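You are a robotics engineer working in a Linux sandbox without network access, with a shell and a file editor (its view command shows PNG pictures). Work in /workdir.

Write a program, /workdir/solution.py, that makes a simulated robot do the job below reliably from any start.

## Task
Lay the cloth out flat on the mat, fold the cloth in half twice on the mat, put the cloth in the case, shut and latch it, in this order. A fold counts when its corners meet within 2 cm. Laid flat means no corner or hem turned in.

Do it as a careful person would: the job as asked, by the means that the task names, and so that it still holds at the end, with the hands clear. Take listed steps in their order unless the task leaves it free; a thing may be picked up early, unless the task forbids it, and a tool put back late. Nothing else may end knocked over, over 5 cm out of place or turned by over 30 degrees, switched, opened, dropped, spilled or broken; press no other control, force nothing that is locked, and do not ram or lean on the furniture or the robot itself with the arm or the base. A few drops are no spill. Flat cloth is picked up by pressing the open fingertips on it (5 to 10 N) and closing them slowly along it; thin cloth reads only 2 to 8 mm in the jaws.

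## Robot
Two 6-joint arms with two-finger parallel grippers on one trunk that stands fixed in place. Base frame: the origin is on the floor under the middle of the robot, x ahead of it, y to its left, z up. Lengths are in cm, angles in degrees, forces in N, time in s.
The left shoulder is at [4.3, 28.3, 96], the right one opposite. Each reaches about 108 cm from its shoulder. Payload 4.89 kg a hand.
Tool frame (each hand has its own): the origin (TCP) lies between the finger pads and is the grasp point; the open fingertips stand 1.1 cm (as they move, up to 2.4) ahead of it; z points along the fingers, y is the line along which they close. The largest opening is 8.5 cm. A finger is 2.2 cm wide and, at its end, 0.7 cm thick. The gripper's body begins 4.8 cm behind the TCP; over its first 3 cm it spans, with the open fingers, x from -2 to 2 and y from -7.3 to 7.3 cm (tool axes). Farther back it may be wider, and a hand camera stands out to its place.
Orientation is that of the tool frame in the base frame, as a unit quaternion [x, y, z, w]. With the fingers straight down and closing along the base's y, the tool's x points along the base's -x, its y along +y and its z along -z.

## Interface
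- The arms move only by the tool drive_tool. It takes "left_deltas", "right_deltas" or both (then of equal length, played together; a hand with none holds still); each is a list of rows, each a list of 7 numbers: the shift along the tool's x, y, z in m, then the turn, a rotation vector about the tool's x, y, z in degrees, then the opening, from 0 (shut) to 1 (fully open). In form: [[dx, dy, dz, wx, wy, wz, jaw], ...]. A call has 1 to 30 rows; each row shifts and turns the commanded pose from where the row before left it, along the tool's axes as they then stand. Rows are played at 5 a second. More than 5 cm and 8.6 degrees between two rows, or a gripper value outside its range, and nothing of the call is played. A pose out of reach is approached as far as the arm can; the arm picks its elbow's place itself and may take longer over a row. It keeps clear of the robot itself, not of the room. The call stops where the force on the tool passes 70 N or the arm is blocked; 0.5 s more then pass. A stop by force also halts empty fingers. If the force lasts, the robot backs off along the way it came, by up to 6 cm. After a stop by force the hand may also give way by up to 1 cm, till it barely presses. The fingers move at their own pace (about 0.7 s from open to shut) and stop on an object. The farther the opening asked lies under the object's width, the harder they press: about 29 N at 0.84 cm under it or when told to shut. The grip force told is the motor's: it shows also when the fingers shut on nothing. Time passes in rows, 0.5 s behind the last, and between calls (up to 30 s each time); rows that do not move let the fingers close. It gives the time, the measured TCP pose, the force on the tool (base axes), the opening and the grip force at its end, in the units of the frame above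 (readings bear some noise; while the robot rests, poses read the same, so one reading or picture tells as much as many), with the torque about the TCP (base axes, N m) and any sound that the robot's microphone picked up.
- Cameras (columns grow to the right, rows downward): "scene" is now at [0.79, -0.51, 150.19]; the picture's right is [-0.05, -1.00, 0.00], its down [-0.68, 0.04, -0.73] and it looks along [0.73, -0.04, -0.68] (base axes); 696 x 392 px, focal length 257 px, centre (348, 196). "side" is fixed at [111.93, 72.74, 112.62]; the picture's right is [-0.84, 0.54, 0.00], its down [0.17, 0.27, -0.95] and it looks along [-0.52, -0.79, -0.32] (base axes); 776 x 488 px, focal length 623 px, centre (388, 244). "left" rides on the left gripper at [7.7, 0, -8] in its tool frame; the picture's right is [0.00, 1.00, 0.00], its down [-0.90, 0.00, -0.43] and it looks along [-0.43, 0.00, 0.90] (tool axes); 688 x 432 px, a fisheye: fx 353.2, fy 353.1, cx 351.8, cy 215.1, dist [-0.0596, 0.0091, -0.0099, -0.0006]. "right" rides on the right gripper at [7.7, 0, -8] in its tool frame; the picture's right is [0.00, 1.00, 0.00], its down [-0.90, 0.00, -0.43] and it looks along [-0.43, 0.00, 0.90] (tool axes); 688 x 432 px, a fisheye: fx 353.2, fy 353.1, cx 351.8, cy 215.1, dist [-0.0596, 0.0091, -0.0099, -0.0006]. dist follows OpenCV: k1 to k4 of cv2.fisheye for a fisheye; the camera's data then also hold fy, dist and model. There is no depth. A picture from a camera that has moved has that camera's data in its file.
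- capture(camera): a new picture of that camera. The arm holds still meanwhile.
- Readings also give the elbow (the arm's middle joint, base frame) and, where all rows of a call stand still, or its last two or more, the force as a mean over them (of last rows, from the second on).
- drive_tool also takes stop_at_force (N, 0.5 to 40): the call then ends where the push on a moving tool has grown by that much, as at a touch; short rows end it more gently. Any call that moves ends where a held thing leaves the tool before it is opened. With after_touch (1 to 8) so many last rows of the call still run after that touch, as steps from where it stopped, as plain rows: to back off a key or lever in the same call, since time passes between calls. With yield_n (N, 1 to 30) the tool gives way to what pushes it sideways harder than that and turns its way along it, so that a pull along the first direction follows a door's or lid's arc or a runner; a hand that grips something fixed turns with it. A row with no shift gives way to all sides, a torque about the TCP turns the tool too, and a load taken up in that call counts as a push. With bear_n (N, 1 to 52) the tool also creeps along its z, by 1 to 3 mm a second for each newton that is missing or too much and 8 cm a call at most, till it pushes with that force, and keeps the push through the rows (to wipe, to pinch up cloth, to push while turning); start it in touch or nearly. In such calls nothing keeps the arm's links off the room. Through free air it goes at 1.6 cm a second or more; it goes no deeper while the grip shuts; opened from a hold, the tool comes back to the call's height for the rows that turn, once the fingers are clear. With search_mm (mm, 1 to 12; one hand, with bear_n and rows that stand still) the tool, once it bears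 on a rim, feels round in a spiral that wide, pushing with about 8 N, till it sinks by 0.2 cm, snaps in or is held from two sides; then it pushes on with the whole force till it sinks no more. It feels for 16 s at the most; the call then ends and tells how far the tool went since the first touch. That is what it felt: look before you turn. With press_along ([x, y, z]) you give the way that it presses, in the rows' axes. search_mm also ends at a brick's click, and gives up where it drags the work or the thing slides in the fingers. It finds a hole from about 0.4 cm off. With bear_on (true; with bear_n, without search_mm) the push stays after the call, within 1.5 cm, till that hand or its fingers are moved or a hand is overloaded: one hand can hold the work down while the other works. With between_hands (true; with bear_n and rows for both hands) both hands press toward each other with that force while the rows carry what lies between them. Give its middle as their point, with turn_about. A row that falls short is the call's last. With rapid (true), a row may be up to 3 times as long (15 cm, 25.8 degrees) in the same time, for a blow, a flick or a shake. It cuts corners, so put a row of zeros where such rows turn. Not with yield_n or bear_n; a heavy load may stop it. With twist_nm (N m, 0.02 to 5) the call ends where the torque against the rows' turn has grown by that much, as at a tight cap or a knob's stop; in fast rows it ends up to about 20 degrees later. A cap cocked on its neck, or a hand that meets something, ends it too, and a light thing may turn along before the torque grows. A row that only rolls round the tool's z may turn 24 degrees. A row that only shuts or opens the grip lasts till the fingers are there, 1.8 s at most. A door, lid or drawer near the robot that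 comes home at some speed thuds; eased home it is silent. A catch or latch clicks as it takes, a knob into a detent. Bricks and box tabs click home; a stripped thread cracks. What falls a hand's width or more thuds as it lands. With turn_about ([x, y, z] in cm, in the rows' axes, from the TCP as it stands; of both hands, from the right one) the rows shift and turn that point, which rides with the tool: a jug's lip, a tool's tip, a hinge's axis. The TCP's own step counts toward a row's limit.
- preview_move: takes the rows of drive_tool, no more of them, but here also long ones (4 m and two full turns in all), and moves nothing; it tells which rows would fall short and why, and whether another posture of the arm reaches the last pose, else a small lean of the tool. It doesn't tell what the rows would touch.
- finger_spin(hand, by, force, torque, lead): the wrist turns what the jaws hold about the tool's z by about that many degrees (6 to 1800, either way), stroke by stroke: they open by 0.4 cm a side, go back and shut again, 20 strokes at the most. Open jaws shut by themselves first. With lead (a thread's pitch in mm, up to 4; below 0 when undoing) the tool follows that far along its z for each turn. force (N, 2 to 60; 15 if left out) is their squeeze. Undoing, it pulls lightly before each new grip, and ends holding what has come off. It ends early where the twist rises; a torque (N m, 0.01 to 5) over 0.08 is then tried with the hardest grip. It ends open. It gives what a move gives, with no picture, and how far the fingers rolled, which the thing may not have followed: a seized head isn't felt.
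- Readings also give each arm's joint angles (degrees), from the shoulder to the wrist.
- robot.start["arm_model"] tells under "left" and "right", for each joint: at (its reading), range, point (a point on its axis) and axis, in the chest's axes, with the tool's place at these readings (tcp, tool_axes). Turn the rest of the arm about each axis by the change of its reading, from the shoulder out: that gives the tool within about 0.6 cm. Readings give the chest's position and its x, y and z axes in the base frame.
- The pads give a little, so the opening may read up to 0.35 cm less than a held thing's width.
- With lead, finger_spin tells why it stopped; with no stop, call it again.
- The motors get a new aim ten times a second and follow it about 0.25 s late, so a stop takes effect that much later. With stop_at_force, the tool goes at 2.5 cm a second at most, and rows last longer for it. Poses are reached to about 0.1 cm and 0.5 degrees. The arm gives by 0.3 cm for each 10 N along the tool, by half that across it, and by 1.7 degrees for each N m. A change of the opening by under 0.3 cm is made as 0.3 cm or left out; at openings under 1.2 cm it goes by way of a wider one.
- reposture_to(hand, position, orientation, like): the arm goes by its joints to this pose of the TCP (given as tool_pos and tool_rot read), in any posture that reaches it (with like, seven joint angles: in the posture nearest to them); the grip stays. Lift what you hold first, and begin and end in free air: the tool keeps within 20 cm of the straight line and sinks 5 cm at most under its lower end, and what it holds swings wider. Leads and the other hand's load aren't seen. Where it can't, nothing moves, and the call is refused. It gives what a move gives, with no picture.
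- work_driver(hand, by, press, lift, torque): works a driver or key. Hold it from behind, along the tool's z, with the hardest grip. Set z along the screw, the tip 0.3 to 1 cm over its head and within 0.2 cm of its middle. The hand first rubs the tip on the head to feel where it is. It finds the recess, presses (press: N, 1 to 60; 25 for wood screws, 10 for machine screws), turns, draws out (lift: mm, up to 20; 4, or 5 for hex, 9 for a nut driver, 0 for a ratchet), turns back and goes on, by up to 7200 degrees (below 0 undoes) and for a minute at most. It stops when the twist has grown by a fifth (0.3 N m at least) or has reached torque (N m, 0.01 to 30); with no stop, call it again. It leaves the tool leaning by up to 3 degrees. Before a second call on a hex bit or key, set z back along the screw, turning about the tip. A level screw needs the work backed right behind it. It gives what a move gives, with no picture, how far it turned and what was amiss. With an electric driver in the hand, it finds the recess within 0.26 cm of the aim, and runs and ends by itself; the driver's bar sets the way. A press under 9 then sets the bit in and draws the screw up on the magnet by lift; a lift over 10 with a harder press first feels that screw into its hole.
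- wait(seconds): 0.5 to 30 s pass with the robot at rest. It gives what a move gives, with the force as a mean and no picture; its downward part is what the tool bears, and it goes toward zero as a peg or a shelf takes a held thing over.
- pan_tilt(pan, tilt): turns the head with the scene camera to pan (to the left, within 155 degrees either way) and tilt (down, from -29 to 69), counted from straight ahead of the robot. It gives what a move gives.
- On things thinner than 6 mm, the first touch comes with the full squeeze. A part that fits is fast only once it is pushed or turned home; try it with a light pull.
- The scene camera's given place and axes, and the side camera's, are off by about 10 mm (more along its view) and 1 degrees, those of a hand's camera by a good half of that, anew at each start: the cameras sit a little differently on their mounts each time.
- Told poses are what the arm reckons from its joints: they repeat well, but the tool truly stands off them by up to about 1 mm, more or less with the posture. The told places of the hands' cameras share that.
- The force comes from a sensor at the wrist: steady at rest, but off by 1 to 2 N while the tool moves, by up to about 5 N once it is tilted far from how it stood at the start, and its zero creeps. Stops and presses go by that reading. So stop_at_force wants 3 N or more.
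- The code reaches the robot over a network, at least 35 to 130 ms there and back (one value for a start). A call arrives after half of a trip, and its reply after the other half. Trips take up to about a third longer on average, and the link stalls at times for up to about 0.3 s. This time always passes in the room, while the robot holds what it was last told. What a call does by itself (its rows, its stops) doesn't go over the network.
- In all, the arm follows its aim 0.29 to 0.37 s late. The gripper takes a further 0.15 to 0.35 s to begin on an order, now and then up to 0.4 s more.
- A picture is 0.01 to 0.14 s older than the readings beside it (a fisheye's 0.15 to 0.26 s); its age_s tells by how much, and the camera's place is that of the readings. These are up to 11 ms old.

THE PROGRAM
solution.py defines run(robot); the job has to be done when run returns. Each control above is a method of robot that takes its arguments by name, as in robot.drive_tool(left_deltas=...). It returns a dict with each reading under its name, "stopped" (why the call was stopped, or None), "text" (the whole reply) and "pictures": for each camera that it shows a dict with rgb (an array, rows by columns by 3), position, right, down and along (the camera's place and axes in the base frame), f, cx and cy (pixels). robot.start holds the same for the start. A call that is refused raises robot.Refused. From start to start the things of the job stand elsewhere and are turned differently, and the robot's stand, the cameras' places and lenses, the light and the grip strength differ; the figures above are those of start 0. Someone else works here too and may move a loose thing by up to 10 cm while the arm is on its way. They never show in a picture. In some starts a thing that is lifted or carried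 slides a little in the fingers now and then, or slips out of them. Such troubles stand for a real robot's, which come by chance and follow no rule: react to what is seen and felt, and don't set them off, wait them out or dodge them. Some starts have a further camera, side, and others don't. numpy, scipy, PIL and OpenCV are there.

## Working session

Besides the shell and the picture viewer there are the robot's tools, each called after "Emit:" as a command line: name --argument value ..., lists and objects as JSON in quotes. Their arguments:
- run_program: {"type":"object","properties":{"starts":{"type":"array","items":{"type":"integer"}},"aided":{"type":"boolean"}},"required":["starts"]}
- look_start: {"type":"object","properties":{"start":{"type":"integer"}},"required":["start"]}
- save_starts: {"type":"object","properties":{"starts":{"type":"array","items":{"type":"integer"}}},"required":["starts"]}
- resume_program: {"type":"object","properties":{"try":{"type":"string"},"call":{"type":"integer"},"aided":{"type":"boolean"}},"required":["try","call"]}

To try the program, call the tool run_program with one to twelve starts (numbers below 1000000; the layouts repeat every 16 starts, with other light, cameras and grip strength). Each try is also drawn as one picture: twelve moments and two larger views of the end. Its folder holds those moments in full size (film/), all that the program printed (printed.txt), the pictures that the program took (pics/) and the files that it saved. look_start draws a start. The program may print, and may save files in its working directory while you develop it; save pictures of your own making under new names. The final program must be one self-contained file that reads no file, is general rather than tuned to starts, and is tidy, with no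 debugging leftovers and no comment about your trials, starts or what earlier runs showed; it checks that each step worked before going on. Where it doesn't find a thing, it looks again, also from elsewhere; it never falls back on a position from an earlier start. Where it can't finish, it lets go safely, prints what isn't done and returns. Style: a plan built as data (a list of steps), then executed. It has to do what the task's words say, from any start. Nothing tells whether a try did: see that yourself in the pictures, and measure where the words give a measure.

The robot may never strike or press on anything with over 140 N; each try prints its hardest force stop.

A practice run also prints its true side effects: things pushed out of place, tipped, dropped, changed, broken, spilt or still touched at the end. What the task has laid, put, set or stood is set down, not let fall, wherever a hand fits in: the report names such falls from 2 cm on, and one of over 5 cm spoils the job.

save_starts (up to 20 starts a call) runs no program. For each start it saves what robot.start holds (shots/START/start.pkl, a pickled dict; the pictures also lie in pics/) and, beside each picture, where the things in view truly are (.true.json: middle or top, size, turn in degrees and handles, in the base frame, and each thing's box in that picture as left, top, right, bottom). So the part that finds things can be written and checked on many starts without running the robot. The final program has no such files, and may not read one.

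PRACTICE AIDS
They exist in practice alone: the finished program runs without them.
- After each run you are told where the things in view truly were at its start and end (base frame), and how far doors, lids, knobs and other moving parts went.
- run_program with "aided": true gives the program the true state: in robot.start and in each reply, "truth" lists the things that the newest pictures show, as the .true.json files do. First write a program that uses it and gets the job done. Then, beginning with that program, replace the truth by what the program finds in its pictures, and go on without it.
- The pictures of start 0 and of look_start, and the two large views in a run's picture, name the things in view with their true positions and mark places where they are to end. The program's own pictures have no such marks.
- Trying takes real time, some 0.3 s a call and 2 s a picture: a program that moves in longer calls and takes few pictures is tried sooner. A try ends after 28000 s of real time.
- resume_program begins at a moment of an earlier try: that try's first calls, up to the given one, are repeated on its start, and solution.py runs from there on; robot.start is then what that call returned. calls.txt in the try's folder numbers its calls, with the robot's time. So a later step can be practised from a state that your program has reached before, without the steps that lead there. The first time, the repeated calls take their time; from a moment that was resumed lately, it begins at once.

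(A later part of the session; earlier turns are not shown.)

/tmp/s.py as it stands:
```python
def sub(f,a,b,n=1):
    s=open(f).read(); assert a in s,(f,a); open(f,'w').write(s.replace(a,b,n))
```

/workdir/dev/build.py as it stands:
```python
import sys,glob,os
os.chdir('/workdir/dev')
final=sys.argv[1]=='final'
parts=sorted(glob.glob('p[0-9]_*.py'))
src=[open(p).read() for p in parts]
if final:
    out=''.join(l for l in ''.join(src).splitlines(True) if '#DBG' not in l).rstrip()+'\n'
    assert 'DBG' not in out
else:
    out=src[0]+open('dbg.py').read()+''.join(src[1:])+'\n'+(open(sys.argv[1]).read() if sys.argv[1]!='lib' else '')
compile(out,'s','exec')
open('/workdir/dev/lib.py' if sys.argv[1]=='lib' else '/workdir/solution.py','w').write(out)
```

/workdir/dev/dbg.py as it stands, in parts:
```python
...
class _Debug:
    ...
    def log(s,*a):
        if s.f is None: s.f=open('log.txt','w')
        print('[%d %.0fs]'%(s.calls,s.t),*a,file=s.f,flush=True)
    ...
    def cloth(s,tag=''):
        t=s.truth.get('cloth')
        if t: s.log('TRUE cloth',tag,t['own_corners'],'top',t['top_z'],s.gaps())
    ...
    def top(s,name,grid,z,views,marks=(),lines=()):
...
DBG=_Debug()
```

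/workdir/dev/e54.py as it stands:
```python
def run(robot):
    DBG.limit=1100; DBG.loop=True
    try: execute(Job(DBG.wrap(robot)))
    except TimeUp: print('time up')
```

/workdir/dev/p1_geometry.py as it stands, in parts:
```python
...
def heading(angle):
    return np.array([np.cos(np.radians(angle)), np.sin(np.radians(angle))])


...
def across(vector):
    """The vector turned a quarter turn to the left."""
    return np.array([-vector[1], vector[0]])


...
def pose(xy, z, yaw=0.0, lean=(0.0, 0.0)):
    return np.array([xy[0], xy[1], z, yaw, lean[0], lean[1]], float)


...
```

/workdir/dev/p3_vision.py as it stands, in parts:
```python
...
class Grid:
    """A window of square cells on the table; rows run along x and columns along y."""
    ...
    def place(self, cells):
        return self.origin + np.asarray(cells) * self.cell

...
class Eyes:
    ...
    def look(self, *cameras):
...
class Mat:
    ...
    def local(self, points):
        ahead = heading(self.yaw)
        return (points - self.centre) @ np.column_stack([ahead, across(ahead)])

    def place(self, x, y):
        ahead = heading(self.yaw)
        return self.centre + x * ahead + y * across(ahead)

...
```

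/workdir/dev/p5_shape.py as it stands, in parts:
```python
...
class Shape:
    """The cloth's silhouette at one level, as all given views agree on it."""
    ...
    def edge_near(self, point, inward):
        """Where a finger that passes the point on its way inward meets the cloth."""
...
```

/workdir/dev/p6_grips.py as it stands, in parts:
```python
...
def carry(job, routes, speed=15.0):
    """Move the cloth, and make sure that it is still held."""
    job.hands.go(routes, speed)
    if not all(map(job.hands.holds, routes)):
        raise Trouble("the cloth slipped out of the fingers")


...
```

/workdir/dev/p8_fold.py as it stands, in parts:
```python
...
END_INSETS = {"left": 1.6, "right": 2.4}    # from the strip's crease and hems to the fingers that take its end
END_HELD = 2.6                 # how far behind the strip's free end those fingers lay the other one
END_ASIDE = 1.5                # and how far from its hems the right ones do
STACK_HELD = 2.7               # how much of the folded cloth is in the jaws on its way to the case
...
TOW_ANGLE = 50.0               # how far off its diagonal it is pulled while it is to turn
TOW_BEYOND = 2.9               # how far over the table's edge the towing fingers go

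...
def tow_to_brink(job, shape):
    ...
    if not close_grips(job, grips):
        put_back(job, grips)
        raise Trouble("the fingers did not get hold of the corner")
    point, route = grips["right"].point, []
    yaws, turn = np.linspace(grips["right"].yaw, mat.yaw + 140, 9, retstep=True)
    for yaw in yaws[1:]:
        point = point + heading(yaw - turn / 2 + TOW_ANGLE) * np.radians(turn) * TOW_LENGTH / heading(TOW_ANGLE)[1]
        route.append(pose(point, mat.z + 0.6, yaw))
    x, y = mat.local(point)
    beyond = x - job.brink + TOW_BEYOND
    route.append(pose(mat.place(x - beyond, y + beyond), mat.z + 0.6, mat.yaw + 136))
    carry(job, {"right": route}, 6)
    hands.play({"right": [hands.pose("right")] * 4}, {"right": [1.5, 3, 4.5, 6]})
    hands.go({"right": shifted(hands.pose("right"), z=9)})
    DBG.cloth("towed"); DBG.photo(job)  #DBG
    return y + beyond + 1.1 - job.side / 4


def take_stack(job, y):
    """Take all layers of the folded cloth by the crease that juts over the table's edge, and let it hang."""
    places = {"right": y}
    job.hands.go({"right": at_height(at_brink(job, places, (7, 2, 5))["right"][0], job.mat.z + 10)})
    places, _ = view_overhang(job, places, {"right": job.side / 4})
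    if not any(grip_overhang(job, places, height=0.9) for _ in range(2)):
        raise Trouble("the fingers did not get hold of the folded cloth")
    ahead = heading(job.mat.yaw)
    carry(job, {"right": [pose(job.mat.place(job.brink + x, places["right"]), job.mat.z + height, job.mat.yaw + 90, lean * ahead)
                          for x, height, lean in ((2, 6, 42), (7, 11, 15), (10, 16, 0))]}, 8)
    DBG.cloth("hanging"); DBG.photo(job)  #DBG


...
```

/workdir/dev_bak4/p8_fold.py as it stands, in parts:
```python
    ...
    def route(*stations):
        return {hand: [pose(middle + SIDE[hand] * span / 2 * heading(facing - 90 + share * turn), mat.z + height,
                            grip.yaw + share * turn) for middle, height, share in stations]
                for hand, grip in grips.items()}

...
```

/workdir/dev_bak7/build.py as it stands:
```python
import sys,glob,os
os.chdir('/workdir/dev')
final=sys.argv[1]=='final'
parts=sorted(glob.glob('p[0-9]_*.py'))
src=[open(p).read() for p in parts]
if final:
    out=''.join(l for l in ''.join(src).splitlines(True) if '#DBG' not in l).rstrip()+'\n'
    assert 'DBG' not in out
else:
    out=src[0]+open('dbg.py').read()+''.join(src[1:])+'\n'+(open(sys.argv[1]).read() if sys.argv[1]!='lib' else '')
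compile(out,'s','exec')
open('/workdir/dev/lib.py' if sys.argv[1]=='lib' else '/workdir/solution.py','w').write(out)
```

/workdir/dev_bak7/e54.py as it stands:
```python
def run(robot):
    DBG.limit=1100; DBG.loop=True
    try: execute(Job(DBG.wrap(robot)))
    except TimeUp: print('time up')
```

View /tmp/m.png

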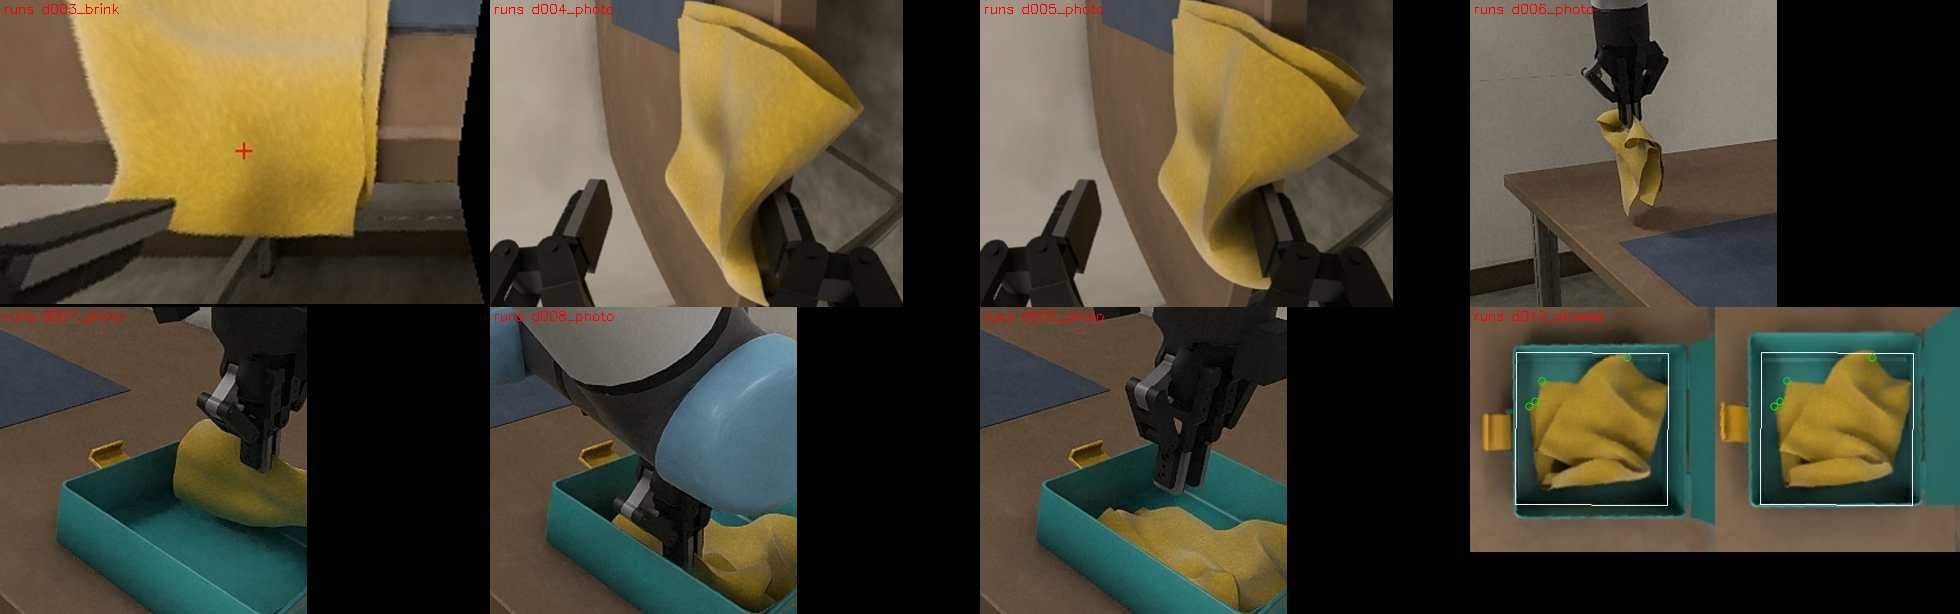

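```bash
cd /workdir; python3 /tmp/an12.py 096,097 | cut -c1-200; cat /tmp/an11.py; cat /tmp/an15.py
```

```text
096 48 oh [2.5 2.1] Fx-brink 25.5 H0 [-1.3 -1.3] H1 [-1.6  0.5] H2 [-2.2  1.2] dF -0.7 -0.7 held 2.0 u 0.3
096 53 oh [2.91 2.6 ] Fx-brink 24.9 H0 [-2.0 -1.4] H1 [-2.0  1.3] H2 [-2.6  1.4] dF -0.4 -0.6 held 2.4 u 0.0
096 55 oh [2.3 2.6] Fx-brink 25.4 H0 [-2.0 -0.8] H1 [-1.8  0.8] H2 [-2.2  1.2] dF 0.0 -0.0 held 2.0 u -0.1
096 56 oh [2.6 2.7] Fx-brink 25.5 H0 [-1.8 -1.3] H1 [-1.7  0.5] H2 [-2.1  1.0] dF 0.0 0.0 held 1.7 u 0.2
096 58 oh [2.  2.7] Fx-brink 25.0 H0 [-1.9 -1.5] H1 [-1.9  0.8] H2 [-2.1  1.2] dF 0.0 0.0 held 1.8 u 0.5
096 58 oh [2.4 2.7] Fx-brink 25.2 H0 [-1.9 -1.3] H1 [-1.6  0.7] H2 [-2.1  1.2] dF 0.0 0.0 held 1.8 u -0.1
096 59 oh [2.6 2.4] Fx-brink 25.5 H0 [-1.7 -1.2] H1 [-1.3  1.1] H2 [-1.5  0.8] dF 0.0 0.0 held 1.1 u -0.5
096 60 oh [2.6  1.91] Fx-brink 25.5 H0 [-1.8 -1.0] H1 [-1.7  0.5] H2 [-2.1  1.0] dF -0.1 -0.1 held 1.8 u 0.1
096 61 oh [2.6 2.8] Fx-brink 25.6 H0 [-1.8 -1.0] H1 [-1.8  0.8] H2 [-2.1  1.2] dF 0.0 -0.2 held 1.8 u 0.3
096 63 oh [2.51 2.2 ] Fx-brink 24.9 H0 [-2.4 -0.8] H1 [-1.2  0.8] H2 [-0.9  0.4] dF -0.1 -0.2 held 0.5 u -1.0
097 65 oh [2.71 2.2 ] Fx-brink 25.1 H0 [-1.6 -1.3] H1 [-1.5  1.2] H2 [-1.8  1.2] dF 0.0 -0.2 held 1.6 u 0.1
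097 66 oh [2.  2.3] Fx-brink 25.7 H0 [-1.6 -0.3] H1 [-1.2  1.2] H2 [-1.2  0.7] dF 0.1 -0.0 held 0.9 u 0.0
097 66 oh [2.5 2.3] Fx-brink 24.7 H0 [-1.6 -0.6] H1 [-1.8  0.8] H2 [-2.1  1.2] dF 0.0 -0.2 held 1.7 u 1.2
097 67 oh [1.81 1.71] Fx-brink 25.8 H0 [-1.6 -0.8] H1 [-1.7  0.6] H2 [-1.8  0.9] dF 0.0 -0.1 held 1.4 u 0.8
097 68 oh [2.5 2.5] Fx-brink 25.3 H0 [-1.8 -1.5] H1 [-2.1  0.8] H2 [-2.7  1.5] dF 0.0 -0.4 held 2.5 u 0.9
097 69 oh [2.2 3. ] Fx-brink 24.5 H0 [-1.5 -2.5] H1 [-1.4  1.0] H2 [-2.9  0.3] dF 0.0 -0.7 held 2.4097 69 oh [2.2 3. ] Fx-brink 24.5 H0 [-1.5 -2.5] H1 [-2.2  0.9] H2 [-2.8  1.3] dF -0.7 -1.1 held 2.6 
097 70 oh [2.51 1.71] Fx-brink 26.4 H0 [-0.9 -0.3] H1 [-0.9  0.4] H2 [-1.2  0.8] dF 0.0 -0.2 held 0.9097 70 oh [2.51 1.71] Fx-brink 26.4 H0 [-0.9 -0.3] H1 [-1.0  0.5] H2 [-1.5  1.0] dF -0.2 -0.5 held 
097 73 oh [2.  1.9] Fx-brink 25.5 H0 [-1.7 -0.6] H1 [-1.5  0.8] H2 [-1.6  0.7] dF 0.0 0.0 held 1.3 u 0.9
097 74 oh [2.01 1.81] Fx-brink 25.4 H0 [-1.3 -1.4] H1 [-1.3  0.8] H2 [-2.1  1.1] dF 0.0 -0.0 held 1.7 u 1.0
097 74 oh [2.7 2. ] Fx-brink 25.1 H0 [-2.1 -0.8] H1 [-1.9  0.7] H2 [-2.4  1.3] dF 0.0 -0.2 held 2.1 u 1.1
097 78 oh [2.91 2.9 ] Fx-brink 25.1 H0 [-1.7 -1.6] H1 [-1.4  1.1] H2 [-1.9  1.0] dF 0.0 -0.2 held 1.5 u -0.3
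097 78 oh [2.8 2. ] Fx-brink 25.4 H0 [-1.0 -1.6] H1 [-0.7  0.2] H2 [-1.6 -0.2] dF 0.0 -0.0 held 1.3097 78 oh [2.8 2. ] Fx-brink 25.4 H0 [-1.0 -1.6] H1 [-1.3  1.0] H2 [-1.3  0.8] dF -0.5 -0.9 held 1.00
# ply offsets in cloth axes (u along first crease to the open end, v from first crease to hems)
import re,sys,glob,numpy as np
from ast import literal_eval as L
np.set_printoptions(precision=1,suppress=True,floatmode='fixed',sign=' ')
AX={'released':[[-1,0],[0,-1]],'face':[[-1,0],[0,-1]],'laid':[[-1,0],[0,-1]],'towed':[[0,-1],[1,0]],'face2':[[0,-1],[1,0]],'stowed':[[0,1],[1,0]]}
rows=[]
for run in sys.argv[1].split(','):
  for d in sorted(glob.glob('runs/'+run+'_*')):
    H=None
    for l in open(d+'/log.txt'):
        if 'STEP lay' in l or 'TROUBLE' in l: H=None
        if H is not None:
            m=re.search(r'places (\[.*?\]) (\[.*?\]) (\[.*?\])',l)
            if m: row['oh2' if 'towed' in row else 'oh']=m[3]
            m=re.search(r'SPREAD (\S+)',l)
            if m: row['e2' if 'towed' in row else 'e']=m[1]
            m=re.search(r'FACE (\[.*?\])',l)
            if m and 'towed' not in row: row['F']=row.get('F','')+m[1]
        m=re.search(r'TRUE cloth (.*?) (\[\[.*?\]\])',l)
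        if not m: continue
        K=np.array(L(m[2])); t=m[1]
        if t=='pinched':
            left=np.argsort(-K[:,1])[:2]; right=np.argsort(-K[:,1])[2:]
            H=left[np.argsort(K[left,0])]; F=right[np.argsort(K[right,0])]; row={'n':run+'/'+d.split('start')[1]}; rows.append(row)
        if H is None: continue
        if t=='face' and 'towed' in row: t='face2'
        if t in AX:
            A=np.array(AX[t]); f=lambda v:A@v[:2]
            row[t]=(f(K[H[1]]-K[H[0]]),f(K[F[1]]-K[F[0]]),f(K[H].mean(0)-K[F].mean(0)),max(np.linalg.norm(a-b) for a in K for b in K))
for r in rows:
    if 'laid' not in r: continue
    print(r['n'],'oh',r.get('oh'),r.get('F'),'est',r.get('e'),'oh2',r.get('oh2'),'est2',r.get('e2'))
    for k in ('released','laid','towed','stowed'):
        if k in r: print('      %-8s'%k,'H',r[k][0],'F',r[k][1],*(['H-F',r[k][2],'max %.1f'%r[k][3]] if k!='released' else []))
import re,sys,glob,numpy as np
from ast import literal_eval as L
np.set_printoptions(precision=1,suppress=True,floatmode='fixed',sign=' ')
f=lambda s:np.array(s.strip('[]').replace(',',' ').split(),float)
for run in sys.argv[1].split(','):
  for d in sorted(glob.glob('runs/'+run+'_*')):
    H=None; on=False
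    for l in open(d+'/log.txt'):
        if 'STEP' in l: on='fold the cloth again' in l
        m=re.search(r'TRUE cloth (.*?) (\[\[.*?\]\])',l)
        if m:
            K=np.array(L(m[2])); t=m[1]
            if t=='pinched':
                left=np.argsort(-K[:,1])[:2]; right=np.argsort(-K[:,1])[2:]
                H=left[np.argsort(K[left,0])]; F=right[np.argsort(K[right,0])]
            if on and t=='at brink': Kb=K
            if on and t=='face': print('\n'+run,d[-2:],'span %.1f'%(hp[0][1]-hp[1][1]),'inset@brink',hp[1][1]-Kb[H,1],'@face',hp[1][1]-K[H,1],end='')
            if on and t=='half laid': Kh=K
            if on and t=='over': Ko=K
            if on and t=='laid': print(' | endsW %.1f'%(ends[1]-ends[3]),'F-endR',Kh[F,1]-ends[3],'dF',K[F,1]-Kh[F,1],'inset@over',ho[1][1]-Ko[H,1],'hand-endR %.1f'%(ho[1][1]-ends[3]),'dH',K[H,1]-Ko[H,1],'v %.1f'%-(K[H,1].mean()-K[F,1].mean()),end='')
        if on:
            m=re.search(r'FACE .*\[array\((\[.*?\])\), array\((\[.*?\])\)\]',l)
            if m: hp=[f(m[1]),f(m[2])]
            m=re.search(r'\] hands \[array\((\[.*?\])\), array\((\[.*?\])\)\]',l)
            if m: ho=[f(m[1]),f(m[2])]
            m=re.search(r'\] ends (\[.*?\])',l)
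            if m: ends=f(m[1])
```

```bash
cd /workdir/dev; cat > /tmp/ed.py <<'EOF'
exec(open('/tmp/s.py').read())
sub('p8_fold.py','END_HELD = 2.6 ','END_HELD = 2.3 ')
sub('p8_fold.py','END_ASIDE = 1.5 ','END_ASIDE = 1.65')
sub('p8_fold.py','''TOW_BEYOND = 2.9               # how far over the table's edge the towing fingers go''','''STACK_OVERHANG = 3.0           # how far it is towed over the table's edge''')
sub('p8_fold.py','height=0.9','height=0.5')
sub('p8_fold.py','''    x, y = mat.local(point)
    beyond = x - job.brink + TOW_BEYOND
    route.append(pose(mat.place(x - beyond, y + beyond), mat.z + 0.6, mat.yaw + 136))
    carry(job, {"right": route}, 6)
''','''    slant = mat.place(-1, 1) - mat.place(0, 0)    # pulled along its diagonal, it does not turn
    point = point + (mat.local(point)[0] - job.brink - 3) * slant
    carry(job, {"right": [*route, pose(point, mat.z + 0.6, mat.yaw + 136)]}, 6)
    crease = point + 1.1 * slant - job.side / 4 * across(heading(mat.yaw))
    close = Shape(job, job.eyes.look("right"), Grid(crease, 12, 0.1), mat.z + 0.3)
    x, y = mat.local(close.edge_near(crease, heading(mat.yaw)))
    rest = x - job.brink + STACK_OVERHANG
    DBG.top("crease", close.grid, mat.z + 0.3, close.views, [crease, mat.place(x, y)]); DBG.cloth("near brink"); DBG.log("rest", round(rest, 2))  #DBG
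    carry(job, {"right": pose(point + rest * slant, mat.z + 0.6, mat.yaw + 136)}, 5)
''')
sub('p8_fold.py','''    return y + beyond + 1.1 - job.side / 4''','''    return y + rest''')
for f in ('an11','an12','an13','an15'):
    s=open(f'/tmp/{f}.py').read()
    s=s.replace("H=left[np.argsort(K[left,0])]; F=right[np.argsort(K[right,0])]","H=right[np.argsort(K[right,0])]; F=left[np.argsort(K[left,0])]")
    open(f'/tmp/{f}.py','w').write(s)
EOF
python3 /tmp/ed.py; grep -n "def place\|def local" -A4 p3_vision.py | head -40; sed -n 1,200p p3_vision.py
```

```text
75:    def place(self, cells):
76-        return self.origin + np.asarray(cells) * self.cell
77-
78-    def at_level(self, z):
79-        return np.dstack([self.points, np.full(self.points.shape[:2], z)])
--
178:    def local(self, points):
179-        ahead = heading(self.yaw)
180-        return (points - self.centre) @ np.column_stack([ahead, across(ahead)])
181-
182:    def place(self, x, y):
183-        ahead = heading(self.yaw)
184-        return self.centre + x * ahead + y * across(ahead)
185-
186-    def overhang(self, points):
--
283:    def place(self, front, left=0.0, up=0.0):
284-        ahead = heading(self.yaw)
285-        return np.append(self.centre + front * ahead + left * across(ahead), self.z + up)
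286-
287-    def on_lid(self, out, left=0.0, above=0.0, angle=None):
# ---------------------------------------------------------------- pictures

UNSEEN, OTHER_THING, TABLE, MAT, YELLOW, TEAL = range(6)


def chroma(rgb):
    """Red and blue against green as log ratios, and the brightness."""
    light = cv2.GaussianBlur(np.asarray(rgb, np.float32), (0, 0), 0.8) + 6
    ratios = np.log(light[..., ::2] / light[..., 1:2])
    return ratios, light.max(axis=2)


def colour_cast(view):
    """How a camera tints the brown table top."""
    ratios, brightness = chroma(view.picture["rgb"])
    top = Grid((92, 0), (56, 100), 1.0)
    samples = view.from_above(top, TABLE_GUESS, ratios)[view.from_above(top, TABLE_GUESS, brightness) > 35]
    samples = samples[(samples[:, 1] > -0.6) & (samples[:, 0] - samples[:, 1] > 0.1) & (samples[:, 0] > -0.1)]
    if len(samples) < 300:
        return None
    centre = np.median(samples, axis=0)
    for _ in range(3):
        gaps = np.linalg.norm(samples - centre, axis=1)
        centre = np.median(samples[gaps <= np.median(gaps)], axis=0)
    return centre - (0.19, -0.23)


def classify(rgb, cast):
    ratios, brightness = chroma(rgb)
    red, blue = np.moveaxis(ratios - cast, 2, 0)
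    kinds = np.full(red.shape, OTHER_THING, np.uint8)
    lit = brightness > 28
    kinds[lit & (red - blue > 0.18) & (red > 0.06)] = TABLE
    kinds[lit & (blue - red > 0.12) & (blue > 0.06)] = MAT
    kinds[lit & (red < -0.42) & (blue < 0.14)] = TEAL
    kinds[lit & (blue < -0.45) & (red > -0.15) & (red < 0.1 - 0.45 * blue)] = YELLOW
    kinds[(kinds == TABLE) & ~thick(kinds == TABLE, 3)] = OTHER_THING    # streaks of sheen on the cloth
    return kinds


def grown(mask, cells):
    disc = cv2.getStructuringElement(cv2.MORPH_ELLIPSE, (2 * cells + 1,) * 2)
    return cv2.dilate(mask.astype(np.uint8), disc) > 0


def thick(mask, cells):
    """The mask without its thin streaks."""
    return grown(~grown(~mask, cells), cells)


def largest_patch(mask):
    count, labels, stats, _ = cv2.connectedComponentsWithStats(mask.astype(np.uint8))
    if count < 2:
        return np.zeros(mask.shape, bool)
    return labels == 1 + np.argmax(stats[1:, cv2.CC_STAT_AREA])


def outline(mask):
    """The outer boundary of the largest patch, as (row, column) pairs."""
    contours, _ = cv2.findContours(mask.astype(np.uint8), cv2.RETR_EXTERNAL, cv2.CHAIN_APPROX_NONE)
    if not contours:
        return np.zeros((0, 2), int)
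    return max(contours, key=cv2.contourArea)[:, 0, ::-1]


class Grid:
    """A window of square cells on the table; rows run along x and columns along y."""

    def __init__(self, centre, size, cell):
        self.cell = cell
        self.origin = np.asarray(centre[:2]) - np.asarray(size) / 2
        shape = np.round(np.broadcast_to(size, 2) / cell).astype(int)
        self.points = self.place(np.moveaxis(np.indices(shape), 0, 2))

    def place(self, cells):
        return self.origin + np.asarray(cells) * self.cell

    def at_level(self, z):
        return np.dstack([self.points, np.full(self.points.shape[:2], z)])


class DrapedGrid(Grid):
    """A grid that droops over the table's near edge as the cloth does."""

    RADIUS = 1.6

    def __init__(self, job, centre, size, cell):
        super().__init__(centre, size, cell)
        over = np.maximum(job.brink - job.mat.local(self.points)[..., 0], 0)
        bend = np.minimum(over / self.RADIUS, np.pi / 2)
        back, down = over - self.RADIUS * np.sin(bend), over + self.RADIUS * (1 - np.cos(bend) - bend)
        self.droop = np.dstack([back[..., None] * heading(job.mat.yaw), -down])

    def at_level(self, z):
        return super().at_level(z) + self.droop


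class View:
    """A picture, with the kind of thing in each pixel and the camera's corrected place."""

    def __init__(self, camera, picture, tool_axes=None):
        self.camera, self.picture, self.tool_axes = camera, picture, tool_axes
        self.kinds = None
        self.focal = np.array([picture["f"], picture.get("fy", picture["f"])])
        self.middle = np.array([picture["cx"], picture["cy"]])
        self.fisheye = np.array(picture["dist"]) if picture.get("model") == "fisheye" else None
        self.mount(np.zeros(6))

    def mount(self, error):
        """Correct for a hand camera's shift and turn on its mount."""
        self.position = np.array(self.picture["position"], float)
        self.axes = np.column_stack([self.picture[name] for name in ("right", "down", "along")])
        if self.tool_axes is not None:
            self.position += self.tool_axes @ error[:3]
            self.axes = self.axes @ Rotation.from_rotvec(error[3:], degrees=True).as_matrix()

    def pixels(self, points):
        local = (points - self.position) @ self.axes
        radius = np.maximum(np.linalg.norm(local[..., :2], axis=-1), 1e-9)
        angle = np.minimum(np.arctan2(radius, local[..., 2]), 1.25)
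        if self.fisheye is None:
            reach = np.tan(angle)
        else:
            reach = angle * np.polyval([*self.fisheye[::-1], 1], angle ** 2)
        return self.middle + self.focal * local[..., :2] * (reach / radius)[..., None]

    def rays(self, pixels):
        flat = (np.asarray(pixels, float) - self.middle) / self.focal
        if self.fisheye is not None:
            flat = cv2.fisheye.undistortPoints(flat[None], np.eye(3), self.fisheye)[0]
        return np.column_stack([flat, np.ones(len(flat))]) @ self.axes.T

    def shadow(self, rays, z):
        """Where rays from the camera meet the level z."""
        return self.position[:2] + rays[:, :2] * ((z - self.position[2]) / rays[:, 2])[:, None]

    def from_above(self, grid, z, layer=None):
        """What the camera sees in each cell of a grid at level z."""
        where = self.pixels(grid.at_level(z)).astype(np.float32)
        return cv2.remap(self.kinds if layer is None else layer, where, None, cv2.INTER_NEAREST)


class Eyes:
    """The cameras, with what has been learnt of their tint and their mounts."""

    def __init__(self, robot, hands):
        self.robot, self.hands = robot, hands
        self.cast = {}
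        self.error = {camera: np.zeros(6) for camera in (*HANDS, "scene")}

    def look(self, *cameras):
        self.hands.wait()
        views = []
        for camera in cameras:
            picture = self.robot.capture(camera=camera)["pictures"][camera]
            view = View(camera, picture, self.hands.frame(camera)[1] if camera in HANDS else None)
            view.mount(self.error[camera])
            if self.cast.get(camera) is None:
                self.cast[camera] = colour_cast(view)
            view.kinds = classify(picture["rgb"], 0 if self.cast[camera] is None else self.cast[camera])
            DBG.view(view)  #DBG
            views.append(view)
        return views


# ---------------------------------------------------------------- the mat

MAT_THICKNESS = 0.2


@dataclass
class Mat:
    centre: np.ndarray
    yaw: float
    size: np.ndarray
    z: float

    def local(self, points):
        ahead = heading(self.yaw)
        return (points - self.centre) @ np.column_stack([ahead, across(ahead)])

    def place(self, x, y):
        ahead = heading(self.yaw)
        return self.centre + x * ahead + y * across(ahead)

    def overhang(self, points):
        return (np.abs(self.local(points)) - self.size / 2).max(axis=-1)


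def spot_mat(view):
    """The mat's rough place in the head camera's picture, or None."""
    grid = Grid((88, 0), (70, 160), 0.5)
    blue = view.from_above(grid, TABLE_GUESS) == MAT
    blue = largest_patch(cv2.morphologyEx(blue.astype(np.uint8), cv2.MORPH_OPEN, np.ones((5, 5))))
    if blue.sum() * grid.cell ** 2 < 350:
        return None
    centre, size, yaw = cv2.minAreaRect(grid.points[blue].astype(np.float32))
    return Mat(np.array(centre), wrap(yaw, 90), np.full(2, max(size)), TABLE_GUESS)
```

```bash
cd /workdir/dev; python3 build.py e54.py && python3 lint.py | head; rm -f /tmp/lock*; cp -r /workdir/dev /workdir/dev_bak8
```

```text
unused local w in __getattr__
unused local K in gaps
UNDEFINED s in top
UNDEFINED name in top
UNDEFINED grid in top
UNDEFINED z in top
UNDEFINED views in top
UNDEFINED marks in top
UNDEFINED lines in top
UNDEFINED ims in top
```

Emit:
run_program --starts '[80,81,82,83,84,85,86,87,88,89,90,92]' --aided true

```text
start 80: the program ran to its end; ended at 1100 s after 545 calls; force stops 0; side effects: lc cloth is still touched; picture: runs/102_start80/film.png
truly, at the start (base frame, cm): cloth middle [77.1, 34.0, 75.6], its own corners [[87.3, 34.7, 74.1], [80.0, 28.3, 74.1], [67.6, 35.0, 74.1], [73.2, 43.3, 74.1]], 30% lying open; mat top [81.0, 0.0, 74.2], turned -90.0 degrees; case top [83.3, -41.7, 74.4], turned 172.0 degrees; case lid middle [81.6, -54.8, 88.7], turned to 112.0 degrees (shut 0.0, open 112.0); case latch middle [84.8, -30.5, 78.4], turned to 75.0 degrees (shut 0.0, open 75.0); case middle [83.4, -41.3, 76.9], turned 172.0 degrees
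truly, at the end (base frame, cm): cloth middle [73.4, 12.0, 74.9], its own corners [[65.0, -3.7, 74.3], [78.9, 3.6, 74.3], [71.6, 28.7, 75.1], [75.3, 11.2, 74.5]], 50% lying open; mat top [81.0, 0.0, 74.2], turned -90.0 degrees; case top [76.2, -44.7, 74.4], turned -180.0 degrees
truly, parts that move: case lid turns from 0 (shut) to 112 (open) degrees: 112 at the start, 112 to 112 on the way, 112 at the end; case latch turns from 0 (shut) to 75 (open) degrees: 75 at the start, 75 to 75 on the way, 75 at the end
Setback in 'put the cloth in the case': the cloth does not lie in the case.
time up

start 81: the program ran to its end; ended at 1101 s after 520 calls; force stops 0; side effects: none; picture: runs/102_start81/film.png
truly, at the start (base frame, cm): cloth middle [73.9, 31.2, 75.7], its own corners [[82.5, 33.7, 74.1], [77.1, 25.7, 74.1], [64.4, 30.8, 74.1], [77.0, 33.0, 77.4]], 25% lying open; mat top [81.0, 0.0, 74.2], turned -90.0 degrees; case top [75.8, -33.0, 74.4], turned 7.0 degrees; case lid middle [74.2, -19.9, 88.7], turned to 112.0 degrees (shut 0.0, open 112.0); case middle [75.9, -33.4, 76.9], turned 7.0 degrees; case latch middle [77.2, -44.2, 78.4], turned to 75.0 degrees (shut 0.0, open 75.0)
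truly, at the end (base frame, cm): cloth middle [79.0, 0.1, 74.3], its own corners [[92.7, 13.4, 74.5], [92.4, -13.8, 74.3], [65.0, -13.7, 74.6], [65.0, 13.6, 74.5]], 100% lying open; mat top [81.0, 0.0, 74.2], turned -90.0 degrees; case top [76.1, -44.6, 74.4], turned -180.0 degrees; case latch middle [76.1, -33.3, 78.4], turned to 75.0 degrees (shut 0.0, open 75.0); case middle [76.1, -44.2, 76.9], turned -180.0 degrees
truly, parts that move: case lid turns from 0 (shut) to 112 (open) degrees: 112 at the start, 112 to 112 on the way, 112 at the end; case latch turns from 0 (shut) to 75 (open) degrees: 75 at the start, 75 to 75 on the way, 75 at the end
Setback in 'fold the cloth again': the corners do not meet on the mat.
time up

start 82: the program ran to its end; ended at 1106 s after 517 calls; force stops 0; side effects: lc cloth is still touched; picture: runs/102_start82/film.png
truly, at the start (base frame, cm): cloth middle [73.5, 21.9, 75.6], its own corners [[80.3, 26.1, 74.1], [75.7, 18.3, 74.1], [64.1, 17.6, 74.1], [77.9, 20.1, 75.5]], 25% lying open; mat top [81.0, -10.0, 74.2], turned -90.0 degrees; case top [84.8, -30.7, 74.6], turned 68.0 degrees; case lid middle [72.5, -26.1, 88.9], turned to 112.0 degrees (shut 0.0, open 112.0); case middle [85.2, -30.9, 77.1], turned 68.0 degrees; case latch middle [95.3, -34.9, 78.5], turned to 75.0 degrees (shut 0.0, open 75.0)
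truly, at the end (base frame, cm): cloth middle [72.9, 17.1, 75.2], its own corners [[77.5, 9.1, 74.1], [66.4, 4.4, 74.9], [83.7, 19.6, 74.1], [75.1, 26.9, 77.4]], 36% lying open; mat top [81.0, -10.0, 74.2], turned -90.0 degrees; case top [76.3, -55.0, 74.4], turned -180.0 degrees; case lid middle [76.4, -68.2, 88.7], turned to 112.0 degrees (shut 0.0, open 112.0); case latch middle [76.3, -43.7, 78.4], turned to 75.0 degrees (shut 0.0, open 75.0)
truly, parts that move: case lid turns from 0 (shut) to 112 (open) degrees: 112 at the start, 112 to 112 on the way, 112 at the end; case latch turns from 0 (shut) to 75 (open) degrees: 75 at the start, 75 to 75 on the way, 75 at the end
Setback in 'put the cloth in the case': the fingers did not get hold of the folded cloth.
Setback in 'lay the cloth out flat': no corner of the cloth came free.
Setback in 'lay the cloth out flat': the fingers did not get hold of the hem.
time up

start 83: the program ran to its end; ended at 1106 s after 519 calls; force stops 0; side effects: lc cloth is still touched; picture: runs/102_start83/film.png
truly, at the start (base frame, cm): cloth middle [74.4, 31.6, 76.1], its own corners [[80.6, 36.8, 74.7], [79.5, 27.3, 74.1], [65.2, 19.8, 74.1], [75.7, 40.2, 74.1]], 32% lying open; mat top [81.0, 0.0, 74.2], turned -90.0 degrees; case top [85.6, -29.1, 74.5], turned 127.0 degrees; case lid middle [74.8, -37.1, 88.6], turned to 112.0 degrees (shut 0.0, open 112.0)
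truly, at the end (base frame, cm): cloth middle [81.2, -3.2, 77.7], its own corners [[85.4, -2.4, 74.3], [76.8, -4.2, 74.2], [75.8, -3.0, 74.3], [78.0, -5.0, 74.3]], 15% lying open; mat top [81.0, 0.0, 74.2], turned -90.0 degrees; case top [76.0, -44.7, 74.4], turned -180.0 degrees; case latch middle [76.0, -33.4, 78.4], turned to 75.0 degrees (shut 0.0, open 75.0)
truly, parts that move: case lid turns from 0 (shut) to 112 (open) degrees: 112 at the start, 112 to 112 on the way, 112 at the end; case latch turns from 0 (shut) to 75 (open) degrees: 75 at the start, 75 to 75 on the way, 75 at the end
Setback in 'put the cloth in the case': the cloth does not lie in the case.
time up

start 84: the program ran to its end; ended at 1103 s after 520 calls; force stops 1, the hardest at 70 N; side effects: lc cloth is still touched; picture: runs/102_start84/film.png
truly, at the start (base frame, cm): cloth middle [83.0, 31.4, 76.2], its own corners [[91.4, 34.3, 74.1], [85.6, 25.7, 74.1], [73.8, 33.6, 74.1], [87.7, 32.7, 74.2]], 25% lying open; mat top [81.0, 0.0, 74.2], turned -90.0 degrees; case top [87.0, -20.8, 74.6], turned 162.0 degrees; case lid middle [82.9, -33.5, 88.6], turned to 112.0 degrees (shut 0.0, open 112.0); case middle [87.1, -20.4, 77.1], turned 162.0 degrees; case latch middle [90.6, -10.1, 78.7], turned to 75.0 degrees (shut 0.0, open 75.0)
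truly, at the end (base frame, cm): cloth middle [85.6, 0.0, 74.9], its own corners [[70.4, 3.1, 74.3], [85.6, 11.3, 74.3], [86.6, -6.1, 77.7], [85.2, -14.5, 75.1]], 58% lying open; mat top [81.0, 0.0, 74.2], turned -90.0 degrees; case latch middle [76.0, -33.5, 78.4], turned to 75.0 degrees (shut 0.0, open 75.0); case middle [76.0, -44.4, 76.9], turned 180.0 degrees
truly, parts that move: case lid turns from 0 (shut) to 112 (open) degrees: 112 at the start, 112 to 112 on the way, 112 at the end; case latch turns from 0 (shut) to 75 (open) degrees: 75 at the start, 75 to 75 on the way, 75 at the end
Setback in 'lay the cloth out flat': a hand did not get through (stopped in row 6 (left hand): the force on the tool passed its limit at 70 N (the readings are from after the stop); the commanded pose is now the measured one).
time up

start 85: the program ran to its end; ended at 1101 s after 521 calls; force stops 0; side effects: none; picture: runs/102_start85/film.png
truly, at the start (base frame, cm): cloth middle [83.2, 34.0, 75.6], its own corners [[90.8, 39.0, 74.1], [88.7, 31.2, 74.1], [74.1, 25.0, 74.1], [86.0, 38.8, 79.0]], 30% lying open; mat top [86.0, 0.0, 74.2], turned -90.0 degrees; case top [76.9, -27.3, 74.5], turned 7.0 degrees; case lid middle [75.2, -14.4, 88.9], turned to 112.0 degrees (shut 0.0, open 112.0); case middle [77.0, -27.8, 77.0], turned 7.0 degrees; case latch middle [78.4, -38.6, 78.4], turned to 75.0 degrees (shut 0.0, open 75.0)
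truly, at the end (base frame, cm): cloth middle [81.5, -45.4, 74.8], its own corners [[89.8, -41.3, 75.2], [87.2, -39.2, 74.5], [87.4, -38.1, 74.5], [88.9, -38.8, 75.4]], 28% lying open; mat top [86.0, 0.0, 74.2], turned -90.0 degrees; case top [80.8, -45.1, 74.4], turned 180.0 degrees; case lid middle [80.8, -58.3, 88.7], turned to 112.0 degrees (shut 0.0, open 112.0)
truly, parts that move: case lid turns from 0 (shut) to 112 (open) degrees: 112 at the start, 112 to 112 on the way, 112 at the end; case latch turns from 0 (shut) to 75 (open) degrees: 75 at the start, 75 to 75 on the way, 75 at the end
Setback in 'lay the cloth out flat': the cloth slipped out of the fingers.
Setback in 'put the cloth in the case': the fingers did not get hold of the folded cloth.
Setback in 'put the cloth in the case': the cloth has come unfolded in the case.
time up

start 86: the program ran to its end; ended at 1106 s after 531 calls; force stops 0; side effects: lc cloth is still touched; picture: runs/102_start86/film.png
truly, at the start (base frame, cm): cloth middle [70.9, 32.8, 75.3], its own corners [[79.5, 38.9, 74.1], [77.7, 30.1, 74.1], [61.1, 26.6, 74.1], [67.7, 40.5, 74.1]], 36% lying open; mat top [81.0, 0.0, 74.2], turned -90.0 degrees; case top [71.0, -45.6, 74.4], turned -7.0 degrees; case lid middle [72.7, -32.5, 88.7], turned to 112.0 degrees (shut 0.0, open 112.0); case middle [70.9, -46.0, 76.9], turned -7.0 degrees; case latch middle [69.5, -56.8, 78.4], turned to 75.0 degrees (shut 0.0, open 75.0)
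truly, at the end (base frame, cm): cloth middle [73.7, 19.7, 75.6], its own corners [[77.6, 11.7, 75.4], [65.1, 8.0, 75.3], [75.4, 19.5, 74.2], [76.8, 28.2, 74.1]], 34% lying open; mat top [81.0, 0.0, 74.2], turned -90.0 degrees; case top [76.0, -44.8, 74.4], turned 180.0 degrees; case lid middle [76.0, -58.0, 88.7], turned to 112.0 degrees (shut 0.0, open 112.0); case latch middle [76.1, -33.5, 78.4], turned to 75.0 degrees (shut 0.0, open 75.0); case middle [76.0, -44.3, 76.9], turned 180.0 degrees
truly, parts that move: case lid turns from 0 (shut) to 112 (open) degrees: 112 at the start, 112 to 112 on the way, 112 at the end; case latch turns from 0 (shut) to 75 (open) degrees: 75 at the start, 75 to 75 on the way, 75 at the end
Setback in 'fold the cloth again': the corners do not meet on the mat.
Setback in 'put the cloth in the case': the cloth has come unfolded in the case.
time up

start 87: the program ran to its end; ended at 1101 s after 518 calls; force stops 0; side effects: lc cloth is still touched; picture: runs/102_start87/film.png
truly, at the start (base frame, cm): cloth middle [82.1, 11.6, 75.6], its own corners [[91.9, 13.5, 74.1], [85.8, 6.4, 74.1], [71.3, 10.8, 74.1], [83.2, 19.0, 76.7]], 27% lying open; mat top [81.0, -20.0, 74.2], turned -90.0 degrees; case top [74.4, -42.7, 74.5], turned -4.0 degrees; case lid middle [75.3, -29.7, 89.0], turned to 112.0 degrees (shut 0.0, open 112.0); case middle [74.4, -43.2, 77.0], turned -4.0 degrees; case latch middle [73.7, -54.0, 78.4], turned to 75.0 degrees (shut 0.0, open 75.0)
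truly, at the end (base frame, cm): cloth middle [84.2, -7.3, 74.7], its own corners [[70.4, -14.2, 74.3], [82.1, 7.4, 76.0], [81.1, 1.4, 74.7], [87.9, -24.4, 75.0]], 57% lying open; mat top [81.0, -20.0, 74.2], turned -90.0 degrees; case top [76.0, -65.2, 74.4], turned 180.0 degrees; case latch middle [76.1, -53.9, 78.4], turned to 75.0 degrees (shut 0.0, open 75.0); case middle [76.0, -64.7, 76.9], turned 180.0 degrees
truly, parts that move: case lid turns from 0 (shut) to 112 (open) degrees: 112 at the start, 112 to 112 on the way, 112 at the end; case latch turns from 0 (shut) to 75 (open) degrees: 75 at the start, 75 to 75 on the way, 75 at the end
Setback in 'put the cloth in the case': the cloth has come unfolded in the case.
Setback in 'fold the cloth again': the corners do not meet on the mat.
time up

start 88: the program ran to its end; ended at 1103 s after 513 calls; force stops 0; side effects: lc cloth is still touched; picture: runs/102_start88/film.png
truly, at the start (base frame, cm): cloth middle [77.4, 27.5, 76.2], its own corners [[83.9, 32.8, 74.1], [81.8, 24.0, 74.1], [68.4, 17.9, 75.0], [79.1, 25.1, 77.7]], 27% lying open; mat top [81.0, -5.0, 74.2], turned -90.0 degrees; case top [80.8, -37.5, 74.4], turned 84.0 degrees; case lid middle [67.7, -36.2, 88.7], turned to 112.0 degrees (shut 0.0, open 112.0); case middle [81.2, -37.5, 76.9], turned 84.0 degrees
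truly, at the end (base frame, cm): cloth middle [74.5, 17.9, 75.4], its own corners [[80.7, 3.5, 74.4], [66.3, 9.6, 75.4], [70.7, 29.3, 74.9], [72.4, 15.9, 75.8]], 40% lying open; mat top [81.0, -5.0, 74.2], turned -90.0 degrees; case top [76.1, -50.0, 74.4], turned -180.0 degrees; case lid middle [76.1, -63.2, 88.7], turned to 112.0 degrees (shut 0.0, open 112.0); case latch middle [76.1, -38.7, 78.4], turned to 75.0 degrees (shut 0.0, open 75.0); case middle [76.1, -49.6, 76.9], turned -180.0 degrees
truly, parts that move: case lid turns from 0 (shut) to 112 (open) degrees: 112 at the start, 112 to 112 on the way, 112 at the end; case latch turns from 0 (shut) to 75 (open) degrees: 75 at the start, 75 to 75 on the way, 75 at the end
Setback in 'fold the cloth once': the cloth is no longer where it was.
Setback in 'lay the cloth out flat': the fingers did not get hold of the cloth.
time up

start 89: the program ran to its end; ended at 1104 s after 530 calls; force stops 0; side effects: lc cloth is still touched; picture: runs/102_start89/film.png
truly, at the start (base frame, cm): cloth middle [74.1, 30.3, 75.8], its own corners [[79.9, 36.4, 74.1], [78.1, 28.0, 74.1], [64.4, 23.9, 74.1], [77.8, 30.4, 77.0]], 24% lying open; mat top [81.0, 0.0, 74.2], turned -90.0 degrees; case top [87.2, -32.0, 74.4], turned 165.0 degrees
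truly, at the end (base frame, cm): cloth middle [67.2, 10.9, 74.8], its own corners [[72.9, 3.8, 75.0], [72.2, 3.8, 74.4], [72.5, 3.4, 74.3], [72.9, 4.2, 74.3]], 24% lying open; mat top [81.0, 0.0, 74.2], turned -90.0 degrees; case top [75.9, -45.1, 74.4], turned 180.0 degrees
truly, parts that move: case lid turns from 0 (shut) to 112 (open) degrees: 112 at the start, 112 to 112 on the way, 112 at the end; case latch turns from 0 (shut) to 75 (open) degrees: 75 at the start, 75 to 75 on the way, 75 at the end
Setback in 'lay the cloth out flat': a hand did not get through (stopped in row 20 (right hand): the held thing left the tool; the commanded pose is now the measured one).
time up

start 90: the program ran to its end; ended at 1102 s after 498 calls; force stops 0; side effects: lc cloth is still touched; picture: runs/102_start90/film.png
truly, at the start (base frame, cm): cloth middle [83.7, 31.1, 75.6], its own corners [[92.5, 33.9, 74.1], [86.7, 26.6, 74.1], [75.5, 31.5, 74.1], [88.8, 34.6, 78.2]], 25% lying open; mat top [86.0, -5.0, 74.2], turned -90.0 degrees; case top [84.8, -29.1, 74.5], turned -41.0 degrees; case latch middle [77.4, -37.7, 78.4], turned to 75.0 degrees (shut 0.0, open 75.0); case lid middle [93.4, -19.3, 88.9], turned to 112.0 degrees (shut 0.0, open 112.0); case middle [84.5, -29.5, 77.0], turned -41.0 degrees
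truly, at the end (base frame, cm): cloth middle [91.7, -2.0, 75.4], its own corners [[78.6, 2.4, 76.1], [92.5, -17.0, 74.2], [88.8, -9.1, 76.6], [93.3, 13.6, 77.8]], 44% lying open; mat top [86.0, -5.0, 74.2], turned -90.0 degrees; case top [81.1, -50.0, 74.4], turned -180.0 degrees; case latch middle [81.1, -38.6, 78.4], turned to 75.0 degrees (shut 0.0, open 75.0); case middle [81.1, -49.5, 76.9], turned -180.0 degrees
truly, parts that move: case latch turns from 0 (shut) to 75 (open) degrees: 75 at the start, 75 to 75 on the way, 75 at the end; case lid turns from 0 (shut) to 112 (open) degrees: 112 at the start, 112 to 112 on the way, 112 at the end
Setback in 'fold the cloth again': the corners do not meet on the mat.
time up

start 92: the program ran to its end; ended at 1101 s after 524 calls; force stops 0; side effects: lc cloth is still touched; picture: runs/102_start92/film.png
truly, at the start (base frame, cm): cloth middle [78.6, 44.6, 75.5], its own corners [[86.8, 51.6, 74.1], [85.9, 42.9, 74.1], [70.4, 36.5, 74.1], [73.7, 42.1, 76.8]], 34% lying open; mat top [81.0, 10.0, 74.2], turned -90.0 degrees; case top [74.2, -32.3, 74.4], turned 1.0 degrees; case lid middle [74.1, -19.1, 88.7], turned to 112.0 degrees (shut 0.0, open 112.0); case middle [74.2, -32.7, 76.9], turned 1.0 degrees
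truly, at the end (base frame, cm): cloth middle [87.4, 4.3, 74.9], its own corners [[91.5, -7.3, 75.4], [87.0, -9.1, 74.1], [76.5, 11.2, 75.0], [81.5, 16.4, 75.1]], 40% lying open; mat top [81.0, 10.0, 74.2], turned -90.0 degrees; case top [76.0, -34.8, 74.4], turned -180.0 degrees; case latch middle [75.9, -23.4, 78.4], turned to 75.0 degrees (shut 0.0, open 75.0); case middle [76.0, -34.3, 76.9], turned -180.0 degrees; case lid middle [76.1, -47.9, 88.7], turned to 112.0 degrees (shut 0.0, open 112.0)
truly, parts that move: case lid turns from 0 (shut) to 112 (open) degrees: 112 at the start, 112 to 112 on the way, 112 at the end; case latch turns from 0 (shut) to 75 (open) degrees: 75 at the start, 75 to 75 on the way, 75 at the end
Setback in 'lay the cloth out flat': the cloth slipped out of the fingers.
time up
```

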